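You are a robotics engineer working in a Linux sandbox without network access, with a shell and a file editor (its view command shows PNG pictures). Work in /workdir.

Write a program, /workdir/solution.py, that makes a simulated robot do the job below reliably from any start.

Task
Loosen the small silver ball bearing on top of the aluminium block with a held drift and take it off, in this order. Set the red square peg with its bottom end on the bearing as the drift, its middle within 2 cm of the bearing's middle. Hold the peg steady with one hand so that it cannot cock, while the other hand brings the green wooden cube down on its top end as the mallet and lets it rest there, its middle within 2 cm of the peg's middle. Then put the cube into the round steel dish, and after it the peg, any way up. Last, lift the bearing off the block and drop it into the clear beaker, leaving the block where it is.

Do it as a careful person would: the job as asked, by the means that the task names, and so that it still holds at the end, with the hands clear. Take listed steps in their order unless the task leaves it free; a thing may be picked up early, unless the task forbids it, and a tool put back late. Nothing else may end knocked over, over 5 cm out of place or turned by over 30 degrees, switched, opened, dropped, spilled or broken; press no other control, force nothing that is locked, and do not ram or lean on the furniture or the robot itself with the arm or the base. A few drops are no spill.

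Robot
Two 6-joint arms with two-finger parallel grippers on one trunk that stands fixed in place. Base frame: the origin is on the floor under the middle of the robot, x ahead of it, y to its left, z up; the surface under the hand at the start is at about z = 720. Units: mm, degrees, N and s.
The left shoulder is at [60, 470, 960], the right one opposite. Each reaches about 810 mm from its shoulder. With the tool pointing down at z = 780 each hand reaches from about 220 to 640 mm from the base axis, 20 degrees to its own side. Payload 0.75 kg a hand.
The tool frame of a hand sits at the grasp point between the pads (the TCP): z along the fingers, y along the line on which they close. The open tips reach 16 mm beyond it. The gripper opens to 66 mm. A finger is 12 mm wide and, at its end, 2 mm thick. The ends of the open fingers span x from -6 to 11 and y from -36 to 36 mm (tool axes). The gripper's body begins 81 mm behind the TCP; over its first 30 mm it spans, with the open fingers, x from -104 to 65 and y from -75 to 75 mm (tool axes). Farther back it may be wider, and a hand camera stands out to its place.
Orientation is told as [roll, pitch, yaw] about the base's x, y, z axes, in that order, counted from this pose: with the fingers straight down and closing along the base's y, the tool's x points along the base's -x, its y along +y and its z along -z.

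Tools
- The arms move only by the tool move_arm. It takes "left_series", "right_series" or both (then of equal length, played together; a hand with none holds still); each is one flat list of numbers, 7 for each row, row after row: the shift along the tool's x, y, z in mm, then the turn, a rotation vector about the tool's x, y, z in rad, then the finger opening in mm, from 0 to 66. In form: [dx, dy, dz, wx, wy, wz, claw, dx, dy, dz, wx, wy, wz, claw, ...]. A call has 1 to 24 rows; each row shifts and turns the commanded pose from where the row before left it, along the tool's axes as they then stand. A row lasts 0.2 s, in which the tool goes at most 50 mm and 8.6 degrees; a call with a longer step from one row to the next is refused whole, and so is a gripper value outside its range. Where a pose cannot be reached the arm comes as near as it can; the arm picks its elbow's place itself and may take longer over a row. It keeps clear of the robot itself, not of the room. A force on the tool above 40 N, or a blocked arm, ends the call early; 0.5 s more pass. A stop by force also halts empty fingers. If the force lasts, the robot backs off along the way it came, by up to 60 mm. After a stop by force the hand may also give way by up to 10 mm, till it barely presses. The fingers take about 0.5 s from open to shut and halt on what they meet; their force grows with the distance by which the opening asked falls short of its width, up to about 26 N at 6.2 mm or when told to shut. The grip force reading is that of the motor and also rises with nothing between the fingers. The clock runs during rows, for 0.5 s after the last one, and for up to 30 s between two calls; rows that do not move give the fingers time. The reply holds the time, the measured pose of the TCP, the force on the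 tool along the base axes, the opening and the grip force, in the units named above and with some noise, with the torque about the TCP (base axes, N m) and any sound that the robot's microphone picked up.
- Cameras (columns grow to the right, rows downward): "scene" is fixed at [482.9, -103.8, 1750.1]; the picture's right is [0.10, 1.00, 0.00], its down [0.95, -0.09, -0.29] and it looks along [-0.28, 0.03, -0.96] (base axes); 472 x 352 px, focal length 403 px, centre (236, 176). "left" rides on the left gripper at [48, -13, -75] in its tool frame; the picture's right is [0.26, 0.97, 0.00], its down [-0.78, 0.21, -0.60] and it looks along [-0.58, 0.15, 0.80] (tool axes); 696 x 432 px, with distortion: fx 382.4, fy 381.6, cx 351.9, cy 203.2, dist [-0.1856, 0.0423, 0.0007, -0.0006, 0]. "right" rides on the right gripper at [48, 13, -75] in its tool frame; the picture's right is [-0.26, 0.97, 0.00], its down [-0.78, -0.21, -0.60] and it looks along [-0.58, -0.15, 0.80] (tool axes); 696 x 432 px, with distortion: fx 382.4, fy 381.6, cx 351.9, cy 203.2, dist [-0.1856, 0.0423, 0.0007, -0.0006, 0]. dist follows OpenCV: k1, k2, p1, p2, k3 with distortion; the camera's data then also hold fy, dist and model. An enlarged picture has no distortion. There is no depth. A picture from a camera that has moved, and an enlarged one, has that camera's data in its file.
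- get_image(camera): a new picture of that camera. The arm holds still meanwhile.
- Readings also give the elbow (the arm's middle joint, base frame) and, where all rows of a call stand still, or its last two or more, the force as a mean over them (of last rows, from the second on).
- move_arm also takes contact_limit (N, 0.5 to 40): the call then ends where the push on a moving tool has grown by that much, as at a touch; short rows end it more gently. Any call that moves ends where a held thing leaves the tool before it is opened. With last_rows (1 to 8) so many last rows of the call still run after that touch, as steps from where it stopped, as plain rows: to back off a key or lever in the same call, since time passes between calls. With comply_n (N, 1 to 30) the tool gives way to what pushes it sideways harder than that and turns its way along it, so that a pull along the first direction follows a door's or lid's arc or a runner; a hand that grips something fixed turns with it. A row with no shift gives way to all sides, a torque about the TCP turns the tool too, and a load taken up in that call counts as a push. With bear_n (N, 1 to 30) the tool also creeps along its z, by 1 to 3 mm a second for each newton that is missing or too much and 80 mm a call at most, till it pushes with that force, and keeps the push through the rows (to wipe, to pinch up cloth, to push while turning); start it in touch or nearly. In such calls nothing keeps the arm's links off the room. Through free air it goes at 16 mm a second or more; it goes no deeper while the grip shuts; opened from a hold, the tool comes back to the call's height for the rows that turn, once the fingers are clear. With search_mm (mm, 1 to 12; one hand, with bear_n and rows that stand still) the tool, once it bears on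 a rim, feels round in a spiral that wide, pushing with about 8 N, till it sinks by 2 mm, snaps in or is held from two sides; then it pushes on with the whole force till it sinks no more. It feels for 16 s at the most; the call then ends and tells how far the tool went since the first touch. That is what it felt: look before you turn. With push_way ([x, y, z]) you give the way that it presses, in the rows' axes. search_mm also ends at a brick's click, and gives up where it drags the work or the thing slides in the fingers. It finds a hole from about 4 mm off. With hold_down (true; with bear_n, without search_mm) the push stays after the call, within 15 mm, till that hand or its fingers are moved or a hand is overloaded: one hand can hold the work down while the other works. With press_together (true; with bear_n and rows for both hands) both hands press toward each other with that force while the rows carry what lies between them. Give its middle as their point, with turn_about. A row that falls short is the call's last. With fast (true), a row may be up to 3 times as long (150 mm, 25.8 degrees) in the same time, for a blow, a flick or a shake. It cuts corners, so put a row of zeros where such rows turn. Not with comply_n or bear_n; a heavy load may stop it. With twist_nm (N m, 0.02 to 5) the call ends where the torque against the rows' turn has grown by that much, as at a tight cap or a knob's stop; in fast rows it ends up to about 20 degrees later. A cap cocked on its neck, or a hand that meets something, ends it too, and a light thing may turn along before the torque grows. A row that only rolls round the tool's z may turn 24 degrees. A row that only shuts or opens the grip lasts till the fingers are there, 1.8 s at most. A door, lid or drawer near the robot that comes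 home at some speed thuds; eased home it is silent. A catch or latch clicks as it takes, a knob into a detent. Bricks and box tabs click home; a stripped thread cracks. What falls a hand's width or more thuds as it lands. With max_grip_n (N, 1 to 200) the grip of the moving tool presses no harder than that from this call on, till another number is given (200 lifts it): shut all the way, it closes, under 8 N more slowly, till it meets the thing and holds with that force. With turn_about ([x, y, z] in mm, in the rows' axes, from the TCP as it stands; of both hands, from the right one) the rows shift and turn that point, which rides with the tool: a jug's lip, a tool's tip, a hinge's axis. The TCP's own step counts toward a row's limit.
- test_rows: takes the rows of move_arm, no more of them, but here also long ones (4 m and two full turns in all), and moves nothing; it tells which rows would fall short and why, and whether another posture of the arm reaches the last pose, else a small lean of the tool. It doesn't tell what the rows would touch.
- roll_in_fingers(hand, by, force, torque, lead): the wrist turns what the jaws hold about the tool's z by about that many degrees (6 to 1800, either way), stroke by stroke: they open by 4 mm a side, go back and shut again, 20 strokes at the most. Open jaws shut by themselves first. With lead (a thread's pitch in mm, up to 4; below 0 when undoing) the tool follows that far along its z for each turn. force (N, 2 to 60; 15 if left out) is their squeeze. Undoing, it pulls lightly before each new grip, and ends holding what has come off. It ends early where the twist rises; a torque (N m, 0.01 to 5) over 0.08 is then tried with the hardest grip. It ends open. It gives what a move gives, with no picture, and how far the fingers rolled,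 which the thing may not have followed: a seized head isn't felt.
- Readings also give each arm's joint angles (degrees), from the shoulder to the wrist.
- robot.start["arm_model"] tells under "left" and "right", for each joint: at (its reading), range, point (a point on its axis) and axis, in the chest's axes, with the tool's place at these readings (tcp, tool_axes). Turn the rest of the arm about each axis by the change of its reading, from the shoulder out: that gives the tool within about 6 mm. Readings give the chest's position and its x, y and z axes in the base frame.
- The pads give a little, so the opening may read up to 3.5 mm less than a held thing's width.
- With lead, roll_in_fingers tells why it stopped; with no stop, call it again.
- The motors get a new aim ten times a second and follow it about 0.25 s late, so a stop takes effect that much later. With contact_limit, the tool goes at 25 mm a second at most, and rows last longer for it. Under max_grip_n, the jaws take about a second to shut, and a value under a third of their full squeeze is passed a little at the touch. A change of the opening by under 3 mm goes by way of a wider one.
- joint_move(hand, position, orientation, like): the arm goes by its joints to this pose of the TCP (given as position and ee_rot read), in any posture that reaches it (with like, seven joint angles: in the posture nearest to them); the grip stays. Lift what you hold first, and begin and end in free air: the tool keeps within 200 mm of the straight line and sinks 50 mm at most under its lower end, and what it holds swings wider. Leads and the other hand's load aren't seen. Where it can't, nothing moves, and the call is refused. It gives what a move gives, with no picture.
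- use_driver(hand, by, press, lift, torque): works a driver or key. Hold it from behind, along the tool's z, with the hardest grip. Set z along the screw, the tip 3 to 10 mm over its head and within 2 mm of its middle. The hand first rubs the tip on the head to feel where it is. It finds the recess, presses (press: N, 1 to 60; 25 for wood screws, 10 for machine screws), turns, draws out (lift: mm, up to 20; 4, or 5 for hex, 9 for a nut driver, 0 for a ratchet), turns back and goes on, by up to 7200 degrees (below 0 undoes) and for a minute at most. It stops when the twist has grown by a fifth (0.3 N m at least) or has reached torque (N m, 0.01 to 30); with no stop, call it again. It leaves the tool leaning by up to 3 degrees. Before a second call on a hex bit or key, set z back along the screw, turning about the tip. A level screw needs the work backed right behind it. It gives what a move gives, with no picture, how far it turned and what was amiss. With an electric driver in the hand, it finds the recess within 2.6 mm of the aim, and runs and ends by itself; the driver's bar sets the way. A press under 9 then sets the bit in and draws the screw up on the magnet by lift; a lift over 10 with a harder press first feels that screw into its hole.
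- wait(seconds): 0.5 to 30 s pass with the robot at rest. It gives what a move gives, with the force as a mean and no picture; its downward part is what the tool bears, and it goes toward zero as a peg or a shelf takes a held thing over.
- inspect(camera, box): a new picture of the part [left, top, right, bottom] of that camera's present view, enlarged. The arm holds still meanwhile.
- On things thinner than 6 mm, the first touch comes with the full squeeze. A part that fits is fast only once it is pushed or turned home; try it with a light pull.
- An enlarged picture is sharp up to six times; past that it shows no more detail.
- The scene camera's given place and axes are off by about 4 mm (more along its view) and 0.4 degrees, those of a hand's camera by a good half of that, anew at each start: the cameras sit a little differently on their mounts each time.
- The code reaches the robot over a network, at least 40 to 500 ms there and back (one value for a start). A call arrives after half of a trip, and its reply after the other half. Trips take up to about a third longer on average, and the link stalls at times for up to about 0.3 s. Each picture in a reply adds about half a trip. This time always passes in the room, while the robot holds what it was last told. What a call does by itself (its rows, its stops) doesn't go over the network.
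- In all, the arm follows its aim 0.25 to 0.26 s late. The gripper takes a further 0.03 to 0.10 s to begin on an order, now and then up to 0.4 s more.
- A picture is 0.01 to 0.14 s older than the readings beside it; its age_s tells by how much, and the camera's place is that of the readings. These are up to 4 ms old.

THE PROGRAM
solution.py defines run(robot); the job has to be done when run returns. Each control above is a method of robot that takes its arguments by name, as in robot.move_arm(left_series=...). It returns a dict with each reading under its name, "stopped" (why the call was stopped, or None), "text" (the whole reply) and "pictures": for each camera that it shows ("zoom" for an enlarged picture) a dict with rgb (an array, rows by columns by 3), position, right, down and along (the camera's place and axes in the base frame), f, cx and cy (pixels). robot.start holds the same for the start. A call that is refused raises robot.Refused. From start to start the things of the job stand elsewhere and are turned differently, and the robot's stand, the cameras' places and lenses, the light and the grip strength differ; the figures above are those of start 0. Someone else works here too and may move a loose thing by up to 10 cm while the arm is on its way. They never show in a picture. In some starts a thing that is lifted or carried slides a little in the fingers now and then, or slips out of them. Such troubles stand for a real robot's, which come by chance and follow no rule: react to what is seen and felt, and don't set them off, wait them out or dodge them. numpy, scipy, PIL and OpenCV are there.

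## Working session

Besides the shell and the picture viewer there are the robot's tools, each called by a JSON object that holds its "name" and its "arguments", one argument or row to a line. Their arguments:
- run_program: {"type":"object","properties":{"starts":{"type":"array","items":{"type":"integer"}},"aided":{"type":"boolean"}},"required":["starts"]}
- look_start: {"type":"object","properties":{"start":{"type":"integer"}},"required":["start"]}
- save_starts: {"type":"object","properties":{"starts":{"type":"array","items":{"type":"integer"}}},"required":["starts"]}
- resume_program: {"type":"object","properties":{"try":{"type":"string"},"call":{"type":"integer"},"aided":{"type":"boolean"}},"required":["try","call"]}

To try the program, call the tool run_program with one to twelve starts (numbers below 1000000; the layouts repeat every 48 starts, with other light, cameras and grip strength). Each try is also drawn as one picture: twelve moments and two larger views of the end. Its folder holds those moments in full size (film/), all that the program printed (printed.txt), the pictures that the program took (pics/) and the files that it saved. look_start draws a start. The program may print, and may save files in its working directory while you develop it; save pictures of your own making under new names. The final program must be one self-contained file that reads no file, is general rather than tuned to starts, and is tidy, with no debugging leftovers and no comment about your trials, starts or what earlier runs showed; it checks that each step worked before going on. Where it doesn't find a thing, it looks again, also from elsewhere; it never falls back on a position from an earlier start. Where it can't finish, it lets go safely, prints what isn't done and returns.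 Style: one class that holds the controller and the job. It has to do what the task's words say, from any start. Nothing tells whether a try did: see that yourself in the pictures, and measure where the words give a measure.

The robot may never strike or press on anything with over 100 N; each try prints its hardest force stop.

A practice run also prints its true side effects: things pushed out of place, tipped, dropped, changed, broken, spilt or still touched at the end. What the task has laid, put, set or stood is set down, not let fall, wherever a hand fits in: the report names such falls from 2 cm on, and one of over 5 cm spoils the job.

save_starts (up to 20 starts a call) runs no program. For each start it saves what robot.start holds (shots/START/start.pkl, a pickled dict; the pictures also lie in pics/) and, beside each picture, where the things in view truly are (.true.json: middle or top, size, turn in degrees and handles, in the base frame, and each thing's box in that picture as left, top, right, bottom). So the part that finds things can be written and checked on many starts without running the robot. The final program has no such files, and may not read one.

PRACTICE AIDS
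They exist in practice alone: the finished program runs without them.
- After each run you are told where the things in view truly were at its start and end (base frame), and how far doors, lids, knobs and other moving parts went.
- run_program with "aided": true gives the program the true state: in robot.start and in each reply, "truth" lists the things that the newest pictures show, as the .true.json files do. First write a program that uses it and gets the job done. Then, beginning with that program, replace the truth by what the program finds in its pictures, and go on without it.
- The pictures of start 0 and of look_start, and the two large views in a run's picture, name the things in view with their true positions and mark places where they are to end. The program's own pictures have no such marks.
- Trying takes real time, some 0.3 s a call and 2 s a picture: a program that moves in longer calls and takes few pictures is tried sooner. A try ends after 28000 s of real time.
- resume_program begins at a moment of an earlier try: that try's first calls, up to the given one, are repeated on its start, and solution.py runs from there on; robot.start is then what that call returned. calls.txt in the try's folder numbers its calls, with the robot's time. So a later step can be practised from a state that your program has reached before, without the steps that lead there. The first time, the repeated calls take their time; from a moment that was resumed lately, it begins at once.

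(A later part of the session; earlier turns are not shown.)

```bash
cd /workdir && sed -n 480,1000p job.py
```

```text
    def standing(self):
        """The things that have been found and are not being carried."""
        return [name for name in SIZE if name in self.base and not self.carrier(name)]

    def sensitivity(self, function):
        """How the pose that function returns depends on the filter's numbers."""
        moved = []
        for i in range(len(self.mean)):
            self.mean[i] += 0.01
            moved.append(function())
            self.mean[i] -= 0.01
        return difference(np.array(moved), function()).T / 0.01

    def restart(self, name, T, spread, link=None):
        """Take T as a thing's pose; link carries over how it hangs together with the rest."""
        slot = self.slot[name]
        carry = np.eye(len(self.mean))
        carry[slot] = 0 if link is None else link
        self.cov = carry @ self.cov @ carry.T
        self.base[name], self.mean[slot] = T, 0
        self.loosen(name, spread)

    def loosen(self, key, spread):
        self.cov[self.slot[key], self.slot[key]] += np.diag(np.square(spread))

    def forget_flex(self, hand, distance, angle):
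        """The arm's bending is known only near the posture where it was seen."""
        slot = self.slot[hand, 'flex']
        kept = np.exp(-distance / 300 - angle / 60)
        self.mean[slot] *= kept
        self.cov[slot] *= kept
        self.cov[:, slot] *= kept
        self.loosen((hand, 'flex'), np.sqrt(1 - kept ** 2) * np.array(ARM_ERRORS['flex']))

    def doubt(self, hand):
        """Trust less in what has been learnt about an arm."""
        for part in ('base', 'joints', 'flex'):
            self.loosen((hand, part), 0.6 * np.array(ARM_ERRORS[part]))

    def attach(self, hand, name):
        """The thing now rides with the tool, centred and squared by the fingers."""
        def relative():
            return inverse(self.tool(hand)) @ self.where(name)
        grip, link = relative(), self.sensitivity(relative)
        grip[1, 3] = 0
        if name in BOXES:
            across = grip[:3, np.abs(grip[1, :3]).argmax()]
            tilt = np.cross(across * np.sign(across[1]), [0, 1, 0])
            grip = nudge(grip, np.concatenate([np.zeros(3), np.degrees(tilt)]))
        self.restart(name, grip, [1, 0.5, 1, 1.5, 1.5, 1], link * [[1], [0], [1], [0], [1], [0]])
        self.load[hand] = name

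    def detach(self, hand, target):
        """The thing now rests on or in the target, below where the hand had it."""
        name = self.load[hand]
        T, link = self.where(name), self.sensitivity(lambda: self.where(name))
        self.load[hand] = None
        R = levelled(name, T[:3, :3])
        T = pose(np.append(T[:2, 3], self.surface(target) + half_height(name, R)), R)
        self.restart(name, T, [1.5, 1.5, 0.5, 0.3, 0.3, 2], link * [[1], [1], [0], [0], [0], [1]])

    def surface(self, support):
        """The height at which things rest on or in the support."""
        if support not in SIZE or support in FLOOR:
            return TABLE + FLOOR.get(support, 0)
        T = self.where(support)
        return T[2, 3] + half_height(support, T[:3, :3])

    def over(self, point, support):
        """Whether the point lies within the support's footprint."""
        T = self.where(support)
        if support in WALL:
            return np.linalg.norm(point[:2] - T[:2, 3]) < WALL[support][0]
        local = T[:3, :3].T @ np.append(point[:2] - T[:2, 3], 0)
        return bool(np.all(np.abs(local) < SIZE[support] / 2))

    def rests_on(self, name, support):
        """Whether the thing is believed to rest on or in the support."""
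        if not {name, support} <= set(self.standing()):
            return False
        T = self.where(name)
        gap = T[2, 3] - half_height(name, T[:3, :3]) - self.surface(support)
        return self.over(T[:3, 3], support) and -4 < gap < (12 if support in WALL else 4)

    def supports(self, name):
        """What a thing may be found on or in, the topmost first."""
        possible = {'cube': ('peg', 'bearing', 'block', 'dish'), 'peg': ('bearing', 'block', 'dish', 'beaker'),
                    'bearing': ('block', 'dish', 'beaker')}.get(name, ())
        return [support for support in possible if support in self.standing()]

    # ---------------------------------------------------------------- seeing

    def photograph(self, camera, box=None):
        if box is None:
            picture = self.robot.get_image(camera=camera)['pictures'][camera]
        else:
            picture = self.robot.inspect(camera=camera, box=box)['pictures']['zoom']
        if camera in HANDS:
            self.q[camera] = arm_joints(camera, self.camera_pose(picture) @ inverse(self.base[camera, 'mount']))
        return self.view_of(camera, picture)

    @staticmethod
    def view_of(camera, picture):
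        return SimpleNamespace(
            camera=camera, rgb=picture['rgb'], size=np.array(picture['rgb'].shape[1::-1]),
            focal=np.array([picture['f'], picture.get('fy', picture['f'])]),
            centre=np.array([picture['cx'], picture['cy']]),
            dist=picture.get('dist', np.zeros(5)), cache={})

    def enlarge(self, camera, name, point):
        """An enlarged picture round a point, or None if the camera doesn't see there."""
        view = self.view_of(camera, self.robot.start['pictures'][camera])
        local = apply(inverse(self.eye(camera)), point[None])[0]
        if not in_picture(view, local):
            return None
        half_rows = max((SIZE[name].max() / 2 + 28) * view.focal[0] / local[2], view.size[1] / 12)
        half = np.minimum(half_rows * view.size / view.size[1], view.size / 2)
        middle = np.clip(project(view, local), half, view.size - half)
        return self.photograph(camera, np.concatenate([middle - half, middle + half]).astype(int).tolist())

    def blockers(self, name, camera, q=None):
        """The spheres and boxes that may hide a thing, with the camera's arm at q."""
        spheres, boxes = [], [(other, self.where(other)) for other in self.standing()]
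        for hand in HANDS:
            joints = q if hand == camera and q is not None else self.q[hand]
            T = self.tool(hand, joints)
            fingers = finger_spheres(self.width[hand])
            spheres.append(np.column_stack([apply(T, fingers[:, :3]), fingers[:, 3]]))
            if hand != camera:
                centres, radii = self.arm_spheres(hand, joints)
                spheres.append(np.column_stack([centres, radii]))
            if self.load[hand]:
                boxes.append((self.load[hand], T @ self.estimate(self.load[hand])))
        if name == 'fingers':
            spheres = [np.zeros((0, 4))]
        return np.concatenate(spheres), [box for box in boxes if box[0] not in (name, 'beaker')]

    @staticmethod
    def hidden(points, eye, blockers):
        """Which of the points the blockers hide from the eye."""
        spheres, boxes = blockers
        length = np.linalg.norm(points - eye, axis=1)
        rays, offsets = (points - eye) / length[:, None], spheres[:, :3] - eye
        along = rays @ offsets.T
        miss = np.sum(offsets ** 2, 1) - along ** 2
        hidden = np.any((miss < (spheres[:, 3] + 0.006 * along) ** 2)
                        & (along > 0) & (along < length[:, None]), 1)
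        for name, T in boxes:
            start, ends = apply(inverse(T), eye[None]), apply(inverse(T), points)
            if name == 'dish':
                share = (SIZE[name][2] / 2 - ends[:, 2:]) / (start[:, 2:] - ends[:, 2:])
                crossing = ends + share * (start - ends)
                inside = [np.linalg.norm(p[:, :2], axis=1) < 70 for p in (ends, crossing)]
                hidden |= (share[:, 0] > 0.02) & (inside[0] != inside[1])
                continue
            half = SIZE[name] / 2 + [0.7, 0.7, 0]
            a, b = (-half - start) / (ends - start + 1e-9), (half - start) / (ends - start + 1e-9)
            enter, leave = np.minimum(a, b).max(1), np.maximum(a, b).min(1)
            hidden |= (enter < leave) & (enter > 0) & (enter < 1 - 3 / length)
        return hidden

    def edges(self, view, name, T, eye, blockers):
        """The part of a thing's outline that should show, for its pose T from the camera."""
        points, directions, normals, kinds = outline(name, inverse(T)[:3, 3], self.width.get(view.camera))
        local = apply(T, points)
        shown = in_picture(view, local)
        if blockers:
            walls = [('dish', eye @ T)] if name == 'dish' else []
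            shown &= ~self.hidden(apply(eye, local), eye[:3, 3], (blockers[0], blockers[1] + walls))
        pixels = project(view, local)
        across = unit(project(view, apply(T, points + 0.2 * directions)) - pixels)[:, ::-1] * [1, -1]
        outward = project(view, apply(T, points + 0.2 * normals)) - pixels
        across *= np.where(np.sum(across * outward, 1, keepdims=True) < 0, -1, 1)
        return SimpleNamespace(
            points=points[shown], pixels=pixels[shown], normals=across[shown], kinds=kinds[shown],
            count=np.sum(shown & (kinds != CREASE)), share=shown[kinds != CREASE].mean(),
            scale=view.focal[0] / np.linalg.norm(T[:3, 3]))

    def refine(self, view, name, guess, x, spread, eye, blockers):
        """Fit the outline to the picture from the nudge x on; spread is the nudge's prior."""
        prior = np.linalg.inv(spread)
        for stage in (4, 3, 2, 1.5, 1, 1):
            edges = self.edges(view, name, nudge(guess, x), eye, blockers)
            if edges.count < 8:
                return None
            slack = max(0.8, edges.scale * (0.9 if name in WALL else 0.3))
            reach = np.ceil(max(2 * slack, min(stage * edges.scale, 3 * stage)) + 0.5)
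            offsets, clarity = nearest_edges(view, edges, reach)
            J = np.einsum('ni,nij->nj', edges.normals, pixel_motion(view, nudge(guess, x), edges.points))
            start, misfit = x, offsets
            for _ in range(4):
                weights = clarity / (1 + (misfit / max(slack, reach / 2.5)) ** 2) ** 2
                weights *= min(1, 40 / len(weights)) / (0.7 * slack) ** 2
                information = J.T @ (J * weights[:, None]) + prior
                x = np.linalg.solve(information, J.T @ (weights * (offsets + J @ start)))
                misfit = offsets - J @ (x - start)
        agreement = (clarity * np.exp(-0.5 * (misfit / slack) ** 2))[edges.kinds != CREASE]
        return SimpleNamespace(guess=guess, nudge=x, cov=np.linalg.inv(information), edges=edges,
                               quality=agreement.sum() / (edges.count + 3), surprise=x @ prior @ x)

    def match(self, view, name, guesses, spread):
        """The best fit of a thing near any of the guessed poses from the camera, or None."""
        eye, blockers = self.eye(view.camera), self.blockers(name, view.camera)
        starts = []
        for guess in guesses:
            edges = self.edges(view, name, guess, eye, blockers)
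            if edges.count < 8:
                continue
            J = pixel_motion(view, guess, edges.points).mean(0)
            scatter = J @ spread @ J.T + np.eye(2)
            reach = int(min(3.5 * np.sqrt(scatter.diagonal().max()), 130))
            for score, shift in sweep(view, edges, reach, 4):
                pull = np.linalg.solve(scatter, shift)
                starts.append((score - 0.008 * shift @ pull, guess, spread @ J.T @ pull))
        starts.sort(key=lambda start: -start[0])
        fits = [self.refine(view, name, guess, x, spread, eye, blockers)
                for score, guess, x in starts[:4] if score > starts[0][0] - 0.15]
        return max((fit for fit in fits if fit), key=lambda fit: fit.quality - 0.005 * fit.surprise, default=None)

    def recognise(self, view, name, play=np.zeros(6), strict=False):
        """Fit a thing where it is believed to be, give or take play, and learn from the fit.

        Returns True if it is there, False if not, and None if too little of it would show.
        """
        def relative():
            thing = self.tool(view.camera) if name == 'fingers' else self.where(name)
            return inverse(self.eye(view.camera)) @ thing
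        guess = relative()
        if guess[2, 3] < 30:
            return None
        edges = self.edges(view, name, guess, self.eye(view.camera), self.blockers(name, view.camera))
        if edges.share < (0.6 if strict else 0.3) or edges.count < 14 or (name == 'bearing' and edges.scale < 0.9):
            return None
        cov = self.cov.copy()
        if name in SIZE:
            cov[self.slot[name], self.slot[name]] += np.diag(np.square(play))
        J = self.sensitivity(relative)
        spread = J @ cov @ J.T + fit_noise(name, guess)
        fit = self.match(view, name, [guess], spread)
        if not fit or fit.quality < (GOOD_FIT if strict else FAIR_FIT[name]) or fit.surprise > (14 if strict else 25):
            return False
        gain = cov @ J.T @ np.linalg.inv(spread)
        self.mean += gain @ fit.nudge
        cov -= gain @ (spread - fit.cov) @ gain.T
        self.cov = (cov + cov.T) / 2
        return True

    def look(self, hand, aim=None):
        """Look with a hand's camera; tells whether its load and the aim are there."""
        view = self.photograph(hand)
        held, seen = self.load[hand], {}
        if not held and hand != self.holder:
            self.recognise(view, 'fingers', strict=True)
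        if held in BOXES:
            seen[held] = (self.recognise(view, held, [1, 0.1, 1, 0.5, 1.5, 0.3])
                          or self.recognise(view, held, [8, 0.5, 8, 3, 12, 2]))
        if aim in SIZE:
            seen[aim] = self.recognise(view, aim, STILL)
        for name in self.standing():
            if name != aim:
                self.recognise(view, name, STILL, strict=True)
        if seen.get(aim) is False:
            self.doubt(hand)
            seen[aim] = self.recognise(view, aim, [6, 6, 0.5, 1, 1, 8])
        return seen

    def sightings(self, view, name):
        """The few places on the table or on a support that look most like the thing."""
        eye = self.eye(view.camera)
        tiles = [(np.array([x, y]), 'table') for x in range(210, 751, 60) for y in range(-510, 511, 60)]
        tiles += [(self.where(support)[:2, 3], support) for support in self.supports(name)]
        found = []
        for (xy, support), R in itertools.product(tiles, resting_orientations(name, 22.5)):
            T = inverse(eye) @ pose(np.append(xy, self.surface(support) + half_height(name, R)), R)
            if not in_picture(view, T[:3, 3]):
                continue
            edges = self.edges(view, name, T, eye, None)
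            if edges.count < 14:
                continue
            (score, shift), = sweep(view, edges, int((50 if support == 'dish' else 38) * edges.scale), 1)
            J = pixel_motion(view, T, np.zeros((1, 3)))[0, :, :3] @ eye[:2, :3].T
            found.append((score, (eye @ T)[:3, 3] + np.append(np.linalg.solve(J, shift), 0)))
        places, taken = [], [other for other in WALL if other in self.base and other not in self.supports(name)]
        for _, point in sorted(found, key=lambda entry: -entry[0]):
            if (len(places) < 5 and all(np.linalg.norm(point - place) > 45 for place in places)
                    and all(self.distance(other, point) > 12 and not self.over(point, other) for other in taken)):
                places.append(point)
        return places

    def resting_poses(self, name, eye, point):
        """The poses in which the thing could rest on the line of sight through a point."""
        poses = []
        for R in resting_orientations(name, 10):
            for support in self.supports(name) + ['table']:
                height = self.surface(support) + half_height(name, R)
                centre = eye + (point - eye) * (height - eye[2]) / (point[2] - eye[2])
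                if support == 'table' or self.over(centre, support):
                    poses.append(pose(centre, R))
                    break
        return np.array(poses)

    def examine(self, camera, name, point):
        """Look closely for a thing round a point, and take up its pose if it is there."""
        view = self.enlarge(camera, name, point)
        if view is None:
            return False
        eye = self.eye(camera)
        to_camera = np.kron(np.eye(2), eye[:3, :3].T)
        for play in ([12, 12, 1, 1, 1, 8], [12, 12, 8, 12, 12, 12]):
            guesses = inverse(eye) @ self.resting_poses(name, eye[:3, 3], point)
            spread = to_camera @ np.diag(np.square(play)) @ to_camera.T + fit_noise(name, guesses[0])
            fit = self.match(view, name, guesses, spread)
            if fit and fit.quality > GOOD_FIT:
                break
        else:
            return False
        T = eye @ nudge(fit.guess, fit.nudge)
        if play[3] > 1 and name in ('cube', 'peg'):
            self.restart(name, T, [10, 10, 8, 10, 10, 10])
        else:
            poses = self.resting_poses(name, eye[:3, 3], T[:3, 3])
            centre = poses[apart(poses, T)[1].argmin(), :3, 3]
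            self.restart(name, pose(centre, levelled(name, T[:3, :3])), [10, 10, 0.5, 0.3, 0.3, 10])
        if not self.recognise(view, name):
            del self.base[name]
        return name in self.base

    def find(self, camera, name):
        """Search a camera's picture for a thing; the belief stays as it was if it isn't found."""
        before = dict(self.base), self.mean.copy(), self.cov.copy()
        if name in self.base:
            self.last_place[name] = self.where(name)[:3, 3]
            del self.base[name]
        likely = [self.last_place[name]] if name in self.last_place else []
        if name == 'bearing':
            likely += [np.append(self.where(support)[:2, 3], self.surface(support) + 3.5)
                       for support in self.supports(name)]
        if not (any(self.examine(camera, name, place) for place in likely)
                or any(self.examine(camera, name, place)
                       for place in self.sightings(self.photograph(camera), name))):
            self.base, self.mean, self.cov = before
            return False
        T = self.where(name)
        if name == 'peg' and abs(T[2, 2]) < 0.7 and likely and T[:3, 2] @ (T[:3, 3] - likely[0]) < 0:
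            # A peg that has toppled points away from where it stood.
            self.base[name] = self.base[name] @ pose(np.zeros(3), turn(0, 180))
        return True

    def still_there(self, name, view=None):
        """Check a thing in the scene camera, without learning; None if it is hidden."""
        before = self.mean.copy(), self.cov.copy()
        view = view or self.enlarge('scene', name, self.where(name)[:3, 3])
        answer = view and self.recognise(view, name, [1.5, 1.5, 0.5, 0.5, 0.5, 2])
        self.mean, self.cov = before
        return answer

    def glance(self):
        """Stop the step if the scene camera shows that a thing has been moved."""
        view = self.photograph('scene')
        for name in self.standing():
            if self.still_there(name, view) is False and self.still_there(name) is False:
                before = dict(self.base), self.mean.copy(), self.cov.copy()
                former = self.where(name)
                if self.find('scene', name) and apart(self.where(name), former)[0] > 12:
                    raise RuntimeError(f'the {name} has been moved')
                self.base, self.mean, self.cov = before

    def search(self, name):
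        """Find a thing with the scene camera, or else with the hands from several places."""
        if self.find('scene', name):
            return
        self.release_peg()
        self.base.pop(name, None)
        for y, hand in itertools.product((470, 300, 130), HANDS):
            self.travel(hand, lookout(hand, y))
            self.look(hand)
            found = self.find(hand, name)
            self.park(hand)
            if found or self.find('scene', name):
                return
        raise RuntimeError(f'the {name} is nowhere to be seen')

    def survey(self):
        """Make sure of where everything is, and let both hands' cameras take their bearings."""
        for name in ('dish', 'beaker', 'block', 'peg', 'cube', 'bearing'):
            if not self.carrier(name) and (name not in self.base or self.still_there(name) is False):
                self.search(name)
        for hand in HANDS:
            self.look(hand)

    # -------------------------------------------------------------- planning

    @contextmanager
    def supposing(self, hand, T, width=WIDE_OPEN):
        """Plan for a while as if the hand stood empty at T."""
        before = self.q[hand], self.width[hand], self.load[hand]
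        self.q[hand], self.width[hand], self.load[hand] = self.solve(hand, T), width, None
        yield
        self.q[hand], self.width[hand], self.load[hand] = before

    def arm_spheres(self, hand, q):
        """Centres and radii of spheres that fill an arm, up to the roots of its fingers."""
        _, elbow, wrist = arm_chain(hand, q)
        body, steps = body_spheres(hand), np.arange(6)[:, None] / 6
        links = [a[..., None, :] + steps * (b - a)[..., None, :]
                 for a, b in ((elbow, wrist), (elbow, shoulder(hand)))]
        return (np.concatenate([apply(self.tool(hand, q), body[:, :3])] + links, -2),
                np.concatenate([body[:, 3], np.full(12, 42.)]))

    def tip_spheres(self, hand, q, opening, load):
        """The same for the fingers and for their load, given as its name and grip."""
        spheres = finger_spheres(opening)
        if load and load[1] is not None:
            spheres = np.concatenate([spheres, load_spheres(*load)])
        return apply(self.tool(hand, q), spheres[:, :3]), spheres[:, 3]

    def burden(self, hand):
        """The present opening and load of a hand."""
        name = self.load[hand]
        return self.width[hand], name and (name, self.estimate(name))

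    def distance(self, name, points):
        local = (points - self.where(name)[:3, 3]) @ self.where(name)[:3, :3]
        half = SIZE[name] / 2
        if name in BOXES:
            return box_distance(local, -half, half)
        inner, outer = WALL.get(name, (-11, 11))
        section = np.stack([np.hypot(local[..., 0], local[..., 1]), local[..., 2]], -1)
        return box_distance(section, np.array([inner, -half[2]]), np.array([outer, half[2]]))

    def clearance(self, hand, q, opening, load=None, touch=()):
        """The free room round an arm in each posture; fingers and load may meet what touch names."""
        other = OTHER[hand]
        their_centres, their_radii = map(np.concatenate, zip(
            self.arm_spheres(other, self.q[other]), self.tip_spheres(other, self.q[other], *self.burden(other))))
        least = np.full(len(q), np.inf)
        for (centres, radii), spared in ((self.arm_spheres(hand, q), ()),
                                         (self.tip_spheres(hand, q, opening, load), touch)):
            gaps = [box_distance(centres, *box) for box in (PLINTH, MONITOR, TOWER)]
            gaps += [self.distance(name, centres) for name in self.standing()
                     if name not in spared and not (load and name == load[0])]
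            if 'table' not in spared:
                gaps += [centres[..., 2] - TABLE, box_distance(centres, *DESK_CLUTTER)]
            gap = np.min(gaps, axis=0)
            near = box_distance(centres, their_centres.min(0), their_centres.max(0)) < 120
            gap[near] = np.minimum(gap[near], (cdist(centres[near], their_centres) - their_radii).min(1))
            least = np.minimum(least, (gap - radii).min(-1))
        return least

    def rate(self, hand, T, hover, opening, load=None, touch=()):
        """The cost of each tool pose in T together with the pose from which it is reached."""
        q, q_hover = self.solve(hand, T), self.solve(hand, hover)
        cost = strain(q) + 0.5 * strain(q_hover)
        for joints, weight in ((q, 6), (q_hover, 3)):
            usable = np.isfinite(cost)
            room = self.clearance(hand, joints[usable], opening, load, touch)
            cost[usable] += weight * shortfall(room, 2, 22)
        return cost

    def detour(self, hand, T):
        """A small cost for poses far from the hand's present one."""
        distance, angle = apart(T, self.tool(hand))
        return np.minimum(distance / 20 + angle / 10, 1) * 0.8 + distance / 2000 + angle / 600

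    def rate_grasps(self, hand, name, T, steady=False):
        """Tool poses that grasp a thing standing at T, with their costs."""
        if name == 'bearing':
            closing = turn(2, np.arange(0, 360, 15))[..., 0]
        else:
            closing = [s * axis for axis in T[:3, :2 if name == 'peg' else 3].T
                       for s in (-1, 1) if abs(axis[2]) < 0.75]
        tilts = np.arange(-65, 66, 5)
        tilts = tilts[np.abs(tilts) >= 50] if steady else tilts[np.abs(tilts) <= 55]
        downward = [unit(y * y[2] - UP) for y in closing]
        R = np.concatenate([np.column_stack([np.cross(y, z), y, z]) @ turn(1, -tilts)
                            for y, z in zip(closing, downward)])
        tilts = np.tile(tilts, len(closing))
        if name == 'bearing':
            rise = apply(pose(np.zeros(3), R), PINCH - [[x, 0, TIP_Z] for x in TIP_X])[..., 2].max(1) - 3.5
        elif steady:
            rise = np.full(len(R), -8)
        else:
            # How far above the middle the pads bear; a deep grasp is the safer one.
            rises = (-6, 3) if name == 'cube' else (3, 18) if abs(T[2, 2]) > 0.7 else (0,)
            rise, R, tilts = np.repeat(rises, len(R)), np.tile(R, (len(rises), 1, 1)), np.tile(tilts, len(rises))
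        tools = pose(T[:3, 3] + np.outer(rise, UP) - R @ PINCH, R)
        touch = (name, 'table', 'block') if name == 'bearing' else (name, 'table')
        cost = self.rate(hand, tools, backed_off(tools), OPENING[name][0], (name, None) if steady else None, touch)
        if steady:
            return tools, cost + ((np.abs(tilts) - 62) / 15) ** 2
        return tools, cost + ((tilts - 5) / (25 if name == 'bearing' else 45)) ** 2 + (rise - rise.min()) / 10

    def rate_holds(self, T, count):
        """The best few tool poses that steady a peg at T, with costs that count the mallet's room."""
        holder = OTHER[self.mallet]
        with self.supposing(self.mallet, lookout(self.mallet)):
            tools, costs = self.rate_grasps(holder, 'peg', T, steady=True)
        costs += shortfall(unit(tools[:, :2, 2]) @ [0, SIDE[holder]], -0.2, 0.8)
        best = np.argsort(costs)[:count]
        R = turn(1, -20) @ TOOL_DOWN
        grip = inverse(pose(-R @ PINCH, R))
        blows = pose(T[:3, 3] + 57.5 * UP, turn(2, np.arange(0, 360, 15))) @ inverse(grip)
        for i in best[np.isfinite(costs[best])]:
            with self.supposing(holder, tools[i], SIZE['peg'][0]):
                costs[i] += self.rate(self.mallet, blows, shifted(blows, 30 * UP), OPENING['cube'][0],
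                                      ('cube', grip), ('peg',)).min()
        return tools[best], costs[best]

    def table_spots(self, name):
        """A few free places on the table, with costs; the cube belongs on the mallet's side."""
        spots = np.array(list(itertools.product(range(320, 541, 44), range(-270, 271, 45))))
        others = np.array([self.where(other)[:2, 3] for other in self.standing() if other != name])
        radii = [SIZE[other][0] / 2 + 25 * (other == 'block') for other in self.standing() if other != name]
        side = -160 * SIDE[self.mallet] if name == 'cube' else 0
        costs = (np.abs(spots - [430, side]) @ [1 / 300, 1 / 150] + self.random.uniform(0, 0.2, len(spots))
                 + 8 * shortfall(cdist(spots, others) - radii, 30, 110).sum(1))
        return [(spots[i], costs[i]) for i in np.argsort(costs)[:8]]

    def goals(self, name, target):
        """The poses in which a thing may be set down on or in the target, with their costs."""
        if target == 'table':
```

```bash
cd /workdir && sed -n 1000,1489p job.py
```

```text
        if target == 'table':
            spots = self.table_spots(name)
        elif target == 'dish':
            # The cube goes to one side, so that the peg finds room on the other.
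            rings = {24: 0} if name == 'cube' else {26: 0, 38: 0.3}
            spots = [(self.where(target)[:2, 3] + radius * way, cost) for radius, cost in rings.items()
                     for way in turn(2, np.arange(0, 360, 30))[:, :2, 0]]
        else:
            spots = [(self.where(target)[:2, 3], 0)]
        yaws = np.arange(0, 360, 10 if len(spots) == 1 else 15)
        stances = [(np.eye(3), 0 * yaws)]
        if (name, target) == ('peg', 'bearing'):
            centre = np.append(spots[0][0], self.surface(target) + SIZE[name][2] / 2)
            holds = np.tile([self.rate_holds(pose(centre, R), 2)[1].min() for R in turn(2, yaws[yaws < 90])], 4)
            stances = [(np.eye(3), holds)]
        elif name == 'peg':
            # Lying on the table with its top end toward the robot, it is easy to stand up.
            lying = 4 + 3 * np.cos(np.radians(yaws)) if target == 'table' else 0.5 + 0 * yaws
            stances += [(turn(1, 90), lying)] + [(turn(0, 180), 0 * yaws)] * self.struck
        poses = [pose(np.append(xy, self.surface(target) + half_height(name, R)), turn(2, yaws) @ R)
                 for (R, _), (xy, _) in itertools.product(stances, spots)]
        costs = [a + b for (_, a), (_, b) in itertools.product(stances, spots)]
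        return np.concatenate(poses), np.concatenate(costs)

    def rate_goals(self, hand, name, grip, target, goals):
        """The tool poses for letting go of a thing held with that grip, with their costs."""
        if target == 'beaker':
            choices = np.array(list(itertools.product(range(0, 360, 20), (-10, 0, 10, 25, 40), (12, 6, 0, -8))))
            azimuth, tilt, depth = choices.T
            R = turn(2, azimuth) @ turn(1, -tilt) @ TOOL_DOWN
            tools = pose(self.where(target)[:3, 3] + np.outer(47.5 - depth, UP) - R @ grip[:3, 3], R)
            cost, touch = (12 - depth) / 5 + np.abs(tilt) / 20, ()
        else:
            tools, cost = goals[0] @ inverse(grip), goals[1]
            touch = {'bearing': ('bearing', 'block'), 'dish': ('table',)}.get(target, (target,))
            low = apply(tools, finger_spheres(OPENING[name][0])[:, :3])[..., 2].min(1)
            cost = np.where(low > self.surface(target), cost, np.inf)
        cost = cost + strain(self.solve(hand, tools))
        cheap = np.argsort(cost)[:300]
        tools = tools[cheap]
        return tools, cost[cheap] + self.rate(hand, tools, shifted(tools, 30 * UP), OPENING[name][0], (name, grip), touch)

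    def choose_grasp(self, name, target, hands):
        """The hand and tool pose that best serve to take a thing and to bring it to the target."""
        T, goals = self.where(name), self.goals(name, target)
        best, least = None, np.inf
        for hand in hands:
            tools, costs = self.rate_grasps(hand, name, T)
            costs += self.detour(hand, tools)
            for i in np.argsort(costs)[:40]:
                if costs[i] < least:
                    cost = costs[i] + self.rate_goals(hand, name, inverse(tools[i]) @ T, target, goals)[1].min()
                    if cost < least:
                        best, least = (hand, tools[i]), cost
        return best

    def choose_goal(self, hand, target):
        """The best tool pose for letting go of the hand's load at the target, or None."""
        name = self.load[hand]
        tools, costs = self.rate_goals(hand, name, self.estimate(name), target, self.goals(name, target))
        costs += self.detour(hand, tools)
        return tools[costs.argmin()] if np.isfinite(costs.min()) else None

    def roomy_opening(self, hand, name, T):
        """The opening of the fingers round a thing, as wide as is useful and as there is room for."""
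        openings = np.linspace(*OPENING[name], 5)
        q = self.solve(hand, T[None])
        rooms = [self.clearance(hand, q, opening, (name, None), (name, 'table', 'block')[:2 + (name == 'bearing')])[0]
                 for opening in openings]
        return openings[np.argmax(np.minimum(rooms, (openings - SIZE[name][0]) / 2) + openings / 100)]

    def viewpoints(self, hand, name, near):
        """Tool poses not far from near, from which the hand's camera sees a thing; best first."""
        thing = self.where(name)
        top = thing[:3, 3] + UP * max(half_height(name, thing[:3, :3]) - 20, 0)
        spots = itertools.product((-80, -45, -15), (-70, 0, 70), (75, 115, 160, 210))
        turns = [turn(2, yaw) @ near[:3, :3] @ turn(1, pitch)
                 for yaw in (-30, 0, 30) for pitch in (-15, 0, 15, 35)]
        tools = np.array([pose(top - R @ spot, R) for spot, R in itertools.product(spots, turns)])
        q = self.solve(hand, tools)
        distance, angle = apart(tools, near)
        costs = strain(q) + distance / 120 + angle / 50
        usable = np.isfinite(costs)
        costs[usable] += 3 * shortfall(self.clearance(hand, q[usable], *self.burden(hand)), 15, 40)
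        view, rated = self.view_of(hand, self.robot.start['pictures'][hand]), []
        for i in np.argsort(costs)[:80]:
            if np.isfinite(costs[i]):
                eye = tools[i] @ self.estimate((hand, 'mount'))
                T = inverse(eye) @ thing
                share = self.edges(view, name, T, eye, self.blockers(name, hand, q[i])).share
                rim = np.abs(project(view, T[:3, 3]) * 2 / view.size - 1).max()
                slant = 1 + unit(thing[:3, 3] - eye[:3, 3])[2]
                if share > 0.35:
                    rated.append((costs[i] + 4 * (1 - share) + 4 * max(rim - 0.55, 0) + 3 * slant ** 2, i))
        return [tools[i] for _, i in sorted(rated)]

    def route(self, hand, goal):
        """A dense path of joint angles to the goal that keeps clear of everything."""
        start, burden = self.q[hand], self.burden(hand)

        def raised(q, height):
            T = self.tool(hand, q)
            inward = unit((shoulder(hand) - T[:3, 3]) * [1, 1, 0])
            return [self.solve(hand, shifted(T, height * UP + 0.3 * max(height - 30, 0) * inward))] if height else []

        def rated(corners):
            corners = np.array([start, *corners, goal])
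            if not np.all(np.isfinite(strain(corners[1:-1]))):
                return np.inf, None
            path = np.concatenate([np.linspace(a, b, int(np.abs(b - a).max() / 1.5) + 2)[1:]
                                   for a, b in zip(corners, corners[1:])])
            tools = self.tool(hand, np.vstack([start, path]))
            distance, angle = apart(tools[1:], tools[:-1])
            gone = np.cumsum(distance + angle)
            room = self.clearance(hand, path, *burden)
            wanted = np.minimum(np.minimum(ends[0] + gone / 5, ends[1] + (gone[-1] - gone) / 5), 30)
            if np.any(room < np.minimum(wanted - 4, 6)):
                return np.inf, None
            return gone[-1] / 100 + max(np.max(wanted - room) - 2, 0) / 3, path

        ends = self.clearance(hand, np.array([start, goal]), *burden)
        heights = (0, 30, 65, 110, 170)
        options = [rated(raised(start, a) + raised(goal, b)) for a in heights for b in heights]
        if min(cost for cost, _ in options) > 12:
            for _ in range(100):
                middle = (start + goal) / 2 + self.random.normal(size=6) * [12, 12, 15, 25, 20, 25]
                a, b = self.random.choice(heights[:3], 2)
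                options.append(rated(raised(start, a) + [middle] + raised(goal, b)))
        path = min(options, key=lambda option: option[0])[1]
        if path is None:
            raise RuntimeError(f'the {hand} arm has no free way')
        return path

    # ---------------------------------------------------------------- moving

    def swing(self, hand, q):
        """Go by the robot's own joint move, which also makes the commanded pose known."""
        T = arm_chain(hand, q - joint_lag(hand, q)[0])[0]
        angles = Rotation.from_matrix(T[:3, :3] @ TOOL_DOWN).as_euler('xyz', degrees=True)
        self.command[hand] = T
        self.read(self.robot.joint_move(hand=hand, position=T[:3, 3].tolist(), orientation=angles.tolist(),
                                        like=np.insert(q, 2, 0).tolist()))

    def send(self, hand, commands, openings):
        """Play commanded tool poses and finger openings, as rows."""
        rows, previous = [], self.command[hand]
        for command, opening in zip(commands, openings):
            step = difference(command, previous)
            parts = int(max(np.linalg.norm(step[:3]) / 48, np.linalg.norm(step[3:]) / 8.3)) + 1
            for _ in range(parts):
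                local = np.radians(previous[:3, :3].T @ step[3:] / parts)
                row = [*(previous[:3, :3].T @ step[:3] / parts), *local, opening]
                previous = nudge(previous, step / parts)
                rows.append(([float(value) for value in row], previous))
        for first in range(0, len(rows), 24):
            batch, before = rows[first:first + 24], self.tool(hand)
            reply = self.robot.move_arm(**{hand + '_series': [value for row, _ in batch for value in row]})
            self.command[hand], self.opening[hand] = batch[-1][1], batch[-1][0][6]
            self.read(reply)
            self.forget_flex(hand, *apart(self.tool(hand), before))
            if reply['stopped']:
                self.swing(hand, self.q[hand])
                raise RuntimeError(f"the {hand} arm was stopped ({reply['stopped']})")
            if self.load[hand] and self.opening[hand] == 0 and not self.grips(hand, self.load[hand]):
                raise RuntimeError(f'the {self.load[hand]} has slipped')

    def follow(self, hand, path, pace, start=None):
        """Follow joint angles at up to pace mm a row, commanding ahead of sag and friction.

        The last command leaves the friction out, so that the arm at rest doesn't creep on.
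        Returns the way in which each joint last turned.
        """
        path = np.vstack([self.q[hand] if start is None else start, path])
        tools = arm_chain(hand, path)[0]
        distance, angle = apart(tools[1:], tools[:-1])
        effort = np.max([distance / pace, angle / 6, np.abs(np.diff(path, axis=0)).max(1) / 6], axis=0)
        effort = np.append(0, np.cumsum(effort))
        phases = np.linspace(0, np.pi, int(1.6 * effort[-1]) + 3)
        aims = np.column_stack([np.interp(effort[-1] * (1 - np.cos(phases)) / 2, effort, joint)
                                for joint in path.T])

        def command(q, way):
            sag, band = joint_lag(hand, q)
            trim = (self.trim[hand] * [1 - way, 1 + way]).sum(0) / 2
            return arm_chain(hand, q - sag + band * way - trim)[0]

        commands, way = [], np.zeros(6)
        for before, q in zip(aims, aims[1:]):
            way = np.clip(way + (q - before) / 0.06, -1, 1)
            commands.append(command(q, way))
        commands += 3 * commands[-1:] + [command(aims[-1], np.zeros(6))]
        self.send(hand, commands, [self.opening[hand]] * len(commands))
        return way

    def move(self, hand, path, pace):
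        """Follow a path through free air, and learn from what it missed."""
        way = self.follow(hand, path, pace)
        miss = np.clip(self.q[hand] - path[-1], -0.5, 0.5)
        self.trim[hand] = np.clip(self.trim[hand] + 0.4 * miss * [1 - way, 1 + way], -0.7, 0.7)

    def straight(self, hand, start, T):
        """The joint angles along the straight line from one tool pose to another."""
        path = self.solve(hand, np.array([nudge(start, share * difference(T, start))
                                          for share in np.linspace(0, 1, 7)[1:]]))
        if np.isnan(path).any():
            raise RuntimeError(f'the {hand} arm cannot reach that far')
        return path

    def reach(self, hand, T, within=1.2):
        """Go straight to a nearby pose, and correct a miss of more than within mm sideways."""
        for _ in range(3):
            self.move(hand, self.straight(hand, self.tool(hand), T), 10)
            miss = difference(self.tool(hand), T)
            if np.hypot(miss[0], miss[1]) < within and abs(miss[2]) < 2.5 * within:
                return

    def lower(self, hand, T):
        """Sink to a pose and on, until something underneath holds the hand back."""
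        aim, start = self.tool(hand), None
        for above in (4, 1, -1, -3, -5, -7, -9, -11, -13):
            height, step = self.tool(hand)[2, 3], aim[2, 3] - T[2, 3] - above
            path = self.straight(hand, aim, shifted(T, above * UP))
            self.follow(hand, path, 3, start)
            aim, start = shifted(T, above * UP), path[-1]
            if height - self.tool(hand)[2, 3] < 0.35 * step and self.tool(hand)[2, 3] - aim[2, 3] > 1.5 + max(above, 0) / 2:
                return
        raise RuntimeError(f'the {hand} hand met nothing to rest on')

    def back_off(self, hand):
        """Draw the hand out of close quarters, the way that has most room."""
        T, burden = self.tool(hand), self.burden(hand)
        steps = np.arange(8, 41, 8)[:, None]
        if self.load[hand]:
            veers = np.vstack([np.zeros(3), 0.6 * turn(2, np.arange(0, 360, 45))[..., 0]])
            shifts = [steps * UP + np.maximum(steps - 12, 0) * veer for veer in veers]
        else:
            shifts = [1.2 * steps * way for way in (UP, -T[:3, 2], unit(UP - T[:3, 2]))]
        paths = [self.solve(hand, shifted(T, shift)) for shift in shifts]
        paths = [path for path in paths if not np.isnan(path).any()]
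        rooms = [np.minimum(self.clearance(hand, path, *burden), 25) for path in paths]
        merits = [room.min() + room.mean() / 3 - min(strain(path[-1]), 4) for room, path in zip(rooms, paths)]
        if paths:
            self.move(hand, paths[np.argmax(merits)], 10)

    def travel(self, hand, T, opening=WIDE_OPEN):
        """Go to a pose by a free route; empty fingers take on the opening once they are clear."""
        distance, angle = apart(T, self.tool(hand))
        if distance + angle > 40 and self.clearance(hand, self.q[hand][None], *self.burden(hand))[0] < 14:
            self.back_off(hand)
        if not self.load[hand] and self.opening[hand] != opening:
            self.set_fingers(hand, [opening] * 2)
        goal = self.solve(hand, T)
        if np.isnan(goal).any():
            raise RuntimeError(f'the {hand} arm cannot reach that far')
        self.move(hand, self.route(hand, goal), 24 if self.load[hand] else 36)

    def park(self, hand):
        if apart(self.tool(hand), lookout(hand))[0] > 40:
            self.travel(hand, lookout(hand))

    def set_fingers(self, hand, openings):
        self.send(hand, [self.command[hand]] * len(openings), openings)

    def open_fingers(self, hand, opening):
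        self.set_fingers(hand, [*np.arange(max(self.width[hand] - 3, 0), opening - 3, 4), opening, opening])

    def grips(self, hand, name):
        return -4.5 < self.width[hand] - SIZE[name][0] < 2.5

    # ----------------------------------------------------------------- steps

    def watch(self, hand, name, near):
        """Go where the hand's camera sees a thing, and make sure of its place."""
        tried = []
        for T in self.viewpoints(hand, name, near):
            if len(tried) < 2 and all(apart(T, earlier)[0] > 50 for earlier in tried):
                tried.append(T)
                self.travel(hand, T)
                self.glance()
                if self.look(hand, name)[name]:
                    return
        raise RuntimeError(f'the {hand} camera does not see the {name} in its place')

    def grasp(self, hand, name, T):
        """Bring the fingers round a thing, guided by the hand's camera, and shut them."""
        hold, opening = inverse(self.where(name)) @ T, self.roomy_opening(hand, name, T)
        if sum(apart(T, self.tool(hand))) > 20:
            self.watch(hand, name, backed_off(T))
            self.travel(hand, backed_off(self.where(name) @ hold), opening)
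            if self.look(hand, name)[name] is False:
                raise RuntimeError(f'the {name} is not where it was')
        above = 6 * UP if name == 'bearing' else 0
        for _ in range(3):
            self.reach(hand, shifted(self.where(name) @ hold, above))
            if self.look(hand, name)[name] is False:
                raise RuntimeError(f'the {name} is not between the fingers')
            if np.linalg.norm(difference(self.tool(hand), self.where(name) @ hold)[:2]) < 1.6:
                break
        if name == 'bearing':
            self.lower(hand, self.where(name) @ hold)
        width = SIZE[name][0]
        self.set_fingers(hand, [*np.arange(min(width + 12, self.opening[hand] - 4), width - 9, -4), 0, 0])
        if not self.grips(hand, name):
            self.open_fingers(hand, opening)
            raise RuntimeError(f'the grasp of the {name} failed')

    def pick(self, name, target, hands=HANDS):
        """Lift a thing, held so that it can go to the target if that is possible; gives the hand."""
        if name != 'cube':
            self.release_peg()
        hands = [hand for hand in hands if hand != self.holder]
        choice = self.choose_grasp(name, target, hands) or self.choose_grasp(name, 'table', hands)
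        if not choice:
            raise RuntimeError(f'no hand can get at the {name}')
        hand, T = choice
        self.grasp(hand, name, T)
        self.attach(hand, name)
        self.back_off(hand)
        self.look(hand)
        return hand

    def put(self, hand, target):
        """Set the hand's load down on or in the target and open the fingers, without leaving."""
        name = self.load[hand]

        def goal():
            T = self.choose_goal(hand, target)
            if T is None:
                raise RuntimeError(f'the {hand} hand cannot bring the {name} to the {target}')
            return T

        if target != 'table':
            self.watch(hand, target, shifted(goal(), 30 * UP))
        for _ in range(3):
            self.travel(hand, shifted(goal(), 25 * UP))
            seen = self.look(hand, target)
            if seen.get(name) is False:
                raise RuntimeError(f'the {name} sits wrongly in the fingers')
            T = goal()
            if sum(apart(shifted(T, 25 * UP), self.tool(hand))) > 25:
                continue
            if target == 'beaker':
                self.reach(hand, shifted(T, 20 * UP))
                self.reach(hand, T, 2.5)
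                break
            planned = T @ self.estimate(name)
            self.reach(hand, shifted(T, 9 * UP))
            self.lower(hand, T)
            self.look(hand)
            miss = difference(self.where(name), planned)
            if np.hypot(miss[0], miss[1]) < 4 and abs(miss[2]) < 5 and np.hypot(miss[3], miss[4]) < 5:
                break
            self.reach(hand, shifted(self.tool(hand), 20 * UP), 5)
        else:
            raise RuntimeError(f'the {name} would not settle on the {target}')
        self.open_fingers(hand, self.roomy_opening(hand, name, self.tool(hand)))
        self.detach(hand, target)
        if target == 'beaker':
            self.loosen(name, [10, 10, 0, 0, 0, 0])
        elif self.look(hand, name)[name] is False:
            raise RuntimeError(f'the {name} did not stay on the {target}')

    def transfer(self, name, target):
        """Bring a thing to the target, by way of the table if one grasp won't do."""
        for _ in range(3):
            if self.rests_on(name, target):
                return
            hand = self.pick(name, target)
            self.put(hand, 'table' if self.choose_goal(hand, target) is None else target)
            self.park(hand)
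            self.release_peg()
            if self.still_there(name) is False:
                raise RuntimeError(f'the {name} is not where it was put')
        if not self.rests_on(name, target):
            raise RuntimeError(f'the {name} could not be brought to the {target}')

    def set_aside(self, name):
        self.release_peg()
        hand = self.pick(name, 'table')
        self.put(hand, 'table')
        self.park(hand)

    def lay_cube_ready(self):
        """Move the cube if it lies too near the block, or where the mallet hand can't get at it."""
        self.mallet = self.mallet or ('left' if self.where('cube')[1, 3] > 20 else 'right')
        gap = np.linalg.norm((self.where('cube') - self.where('block'))[:2, 3])
        if gap < 110 or not self.choose_grasp('cube', 'table', [self.mallet]):
            self.set_aside('cube')

    def hold_peg(self):
        """Take hold of the standing peg from the side, leaving room for the mallet."""
        hand = OTHER[self.mallet]
        tools, costs = self.rate_holds(self.where('peg'), 8)
        if not np.isfinite(costs.min()):
            self.set_aside('peg')
            raise RuntimeError('the peg could not be held as it stood')
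        self.grasp(hand, 'peg', tools[costs.argmin()])
        self.holder, self.hold = hand, self.tool(hand)
        self.steady_peg()

    def steady_peg(self):
        """Bear down lightly, so that the peg stays seated, and look at how it stands."""
        self.follow(self.holder, self.straight(self.holder, self.tool(self.holder), shifted(self.hold, -2 * UP)), 2)
        self.loosen('peg', [1.5, 1.5, 0.3, 1, 1, 2])
        if self.look(self.holder, 'peg')['peg'] is False or not self.grips(self.holder, 'peg'):
            self.release_peg()
            raise RuntimeError('the peg is not held as it should be')

    def strike(self):
        """Hold the peg with one hand while the other brings the cube to rest on it."""
        if not self.holder:
            self.hold_peg()
        self.pick('cube', 'peg', [self.mallet])
        if self.tool(self.holder)[2, 3] > self.hold[2, 3] + 0.7:
            self.steady_peg()
        self.put(self.mallet, 'peg')
        self.read(self.robot.wait(seconds=2))
        self.look(self.mallet, 'cube')
        if not (self.grips(self.holder, 'peg') and self.rests_on('cube', 'peg') and self.rests_on('peg', 'bearing')):
            raise RuntimeError('the cube does not rest on the held peg')
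        self.struck = True

    def release_peg(self):
        hand, self.holder = self.holder, None
        if hand:
            self.open_fingers(hand, self.roomy_opening(hand, 'peg', self.tool(hand)))
            self.loosen('peg', [1, 1, 0.3, 1, 1, 1])
            self.look(hand, 'peg')
            self.park(hand)

    def work(self):
        """Do what is left of the job, in its order."""
        self.survey()
        if not self.struck:
            self.lay_cube_ready()
            self.transfer('bearing', 'block')
            self.transfer('peg', 'bearing')
            self.strike()
        self.transfer('cube', 'dish')
        self.transfer('peg', 'dish')
        self.transfer('bearing', 'beaker')
        self.survey()
        if self.undone():
            raise RuntimeError('the last look shows that the job is not done')

    def undone(self):
        steps = [] if self.struck else ['striking the held peg on the bearing with the cube']
        return steps + [f'putting the {name} into the {target}'
                        for name, target in (('cube', 'dish'), ('peg', 'dish'), ('bearing', 'beaker'))
                        if not self.rests_on(name, target)]

    def withdraw(self, fully):
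        """After a setback: set down what is still carried, and take the hands out of the way."""
        self.read(self.robot.wait(seconds=1))
        for hand in HANDS:
            self.doubt(hand)
            name = self.load[hand]
            if name and not self.grips(hand, name) and not self.look(hand).get(name):
                self.last_place[name] = self.where(name)[:3, 3]
                self.load[hand] = None
                del self.base[name]
            if self.load[hand]:
                self.put(hand, 'table')
            if hand != self.holder:
                self.park(hand)
        if fully:
            self.release_peg()

    def run(self):
        troubles = (RuntimeError, self.robot.Refused)
        for hand in HANDS:
            self.swing(hand, arm_joints(hand, lookout(hand)))
        for attempt in range(10):
            try:
                if attempt:
                    self.withdraw(fully=attempt % 2 == 0)
                self.work()
                print('The job is done.')
                return
            except troubles as trouble:
                print(f'Setback: {trouble}.')
        try:
            self.withdraw(fully=True)
        except troubles as trouble:
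            print(f'The hands are not clear: {trouble}.')
        print('Not done:', '; '.join(self.undone()))


def run(robot):
    Job(robot).run()
```

```bash
cd /workdir && cat dev/tplan.py dev/replay.py
```

```text
import sys,pickle,time; sys.path[:0]=['/workdir','/workdir/dev']
import numpy as np
from job import *
from fit0 import truth
np.set_printoptions(precision=0,suppress=True,linewidth=200)
class R:
    Refused=KeyError
    def __init__(s,st): s.start=st
    def wait(s,seconds): return None
class Sim(Job):
    def read(s,r):
        if r: super().read(r)
    def swing(s,h,q): s.q[h]=q
    def follow(s,h,path,pace,start=None):
        s.q[h]=path[-1].copy(); s.len+=np.linalg.norm(np.diff(s.tool(h,path)[:,:3,3],axis=0),axis=1).sum(); s.n+=1
        s.minq=np.minimum(s.minq,[path[:,2].min(),path[:,4].min()]); return np.zeros(6)
    def lower(s,h,T): s.q[h]=s.solve(h,T)
    def set_fingers(s,h,o):
        s.opening[h]=o[-1]; s.width[h]=o[-1]
        if o[-1]==0: s.width[h]=SIZE[s.cur][0]-1
    def look(s,h,aim=None): return dict.fromkeys(SIZE,True)
    def glance(s): pass
    def steady_peg(s): pass
    def still_there(s,*a): return True
    def survey(s): pass
    def desc(s,h,touch):
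        T=s.tool(h); t=np.degrees(np.arctan2(-T[2,0],-T[2,2])); q=s.q[h]
        return f"{h[0]}{t:.0f}/{s.clearance(h,q[None],*s.burden(h),touch=touch)[0]:.0f}/{strain(q):.1f}"
    def grasp(s,h,name,T):
        s.cur=name; super().grasp(h,name,T); s.width[h],w=s.roomy_opening(h,name,T),s.width[h]
        s.out.append(name[:2]+':'+s.desc(h,(name,'table')+(('block',) if name=='bearing' else ()))); s.width[h]=w
    def detach(s,h,target):
        s.out.append('>'+target[:3]+':'+s.desc(h,(target,'block','table') if target not in WALL else ('table',))+(f' d{815-s.where("bearing")[2,3]:.0f}' if target=='beaker' else '')); super().detach(h,target)
def make(k,edit=None):
    j=Sim(R(pickle.load(open(f'/workdir/shots/{k}/start.pkl','rb')))); j.out=[]; j.len=0; j.n=0; j.minq=np.array([99,99])
    tr=truth(k)
    if edit: edit(tr)
    for n,T in tr.items(): j.restart(n,T,[1]*6)
    return j
if __name__=='__main__':
  for k in eval(sys.argv[1]):
    j=make(k); t0=time.time()
    for h in HANDS: j.swing(h,arm_joints(h,lookout(h)))
    try: j.work(); e=''
    except RuntimeError as x: e=str(x)
    print(k,' '.join(j.out),f'{j.len/1000:.1f}m {j.n} {time.time()-t0:.0f}s',j.minq,e,flush=True)
import sys,pickle,json,glob,re,copy,os; sys.path[:0]=['/workdir','/workdir/dev']
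from job import *
from PIL import Image
np.set_printoptions(precision=1,suppress=True,linewidth=200)
def pictures(d):
    S=pickle.load(open(d+'/states.pkl','rb')); fs=sorted(glob.glob(d+'/pics/*.json'),key=lambda f:int(os.path.basename(f).split('_')[0])); fs=[f for f in fs if not os.path.basename(f).startswith('000') and 'true' not in f]
    assert len(fs)==len(S),(len(fs),len(S))
    return [(n,S[n],f) for n,f in zip(sorted(S),fs)]
def load(f):
    j=json.load(open(f)); j['rgb']=np.array(Image.open(f[:-4]+'png').convert('RGB')); return j
class Fake:
    Refused=KeyError
    def __init__(s,d):
        s.start=pickle.load(open('/workdir/shots/0/start.pkl','rb'))
        for c in('scene','left','right'): s.start['pictures'][c]=load(f'{d}/pics/000_{c}.json')
def restore(j,st):
    for k,v in st.items():
        if k not in('camera','truth'): setattr(j,k,copy.deepcopy(v))
def true_pose(name,t,belief):
    R=levelled(name,belief[:3,:3])
    if t.get('tilt') and name!='bearing': return None
    if name in BOXES:
        y0=np.degrees(np.arctan2(R[1,0],R[0,0])); per=180 if name=='block' else 90
        d=(t['yaw']-y0+per/2)%per-per/2
        if abs(d)>30: d=(d+45)%90-45
        R=turn(2,y0+d)
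    c=np.array(t['centre'],float); c[2]=np.mean(t['foot_top_z'])
    return pose(c,R)
if __name__=='__main__':
  out=[]
  for d in sys.argv[2:]:
    j=Job(Fake(d)); last={}
    for n,st,f in pictures(d):
        h=st['camera']
        if h=='scene' or n>330: continue
        pic=load(f); view=j.view_of(h,pic); restore(j,st)
        lag=difference(j.camera_pose(pic),arm_chain(h,j.q[h])[0]@j.base[h,'mount'])
        ms=[]
        for name in ['fingers']+j.standing():
            if name=='fingers' and (j.load[h] or j.holder==h): continue
            if name in WALL: continue
            T=j.tool(h) if name=='fingers' else j.where(name)
            g=inverse(j.eye(h))@T
            if g[2,3]<30: continue
            e=j.edges(view,name,g,j.eye(h),j.blockers(name,h))
            if e.share<.6 or e.count<14 or (name=='bearing' and e.scale<.9): continue
            sp=np.diag(np.square([2,2,3,.5,.5,.5] if name=='fingers' else [8,8,8,3,3,3]))
            fit=j.match(view,name,[g],sp)
            if not fit or fit.quality<.68: continue
            if name!='fingers':
                if name not in st['truth']: continue
                T=true_pose(name,st['truth'][name],T)
                if T is None: continue
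            ms.append((name,nudge(g,fit.nudge),fit.cov,T,fit.quality))
        out.append(dict(run=d,n=n,h=h,q=j.q[h],prev=last.get(h,j.q[h]),side=st.get('friction',{}).get(h),mount=j.base[h,'mount'],ms=ms,lag=lag,load=j.load[h],holder=j.holder==h)); last[h]=j.q[h]
  pickle.dump(out,open(sys.argv[1],'wb'))
```

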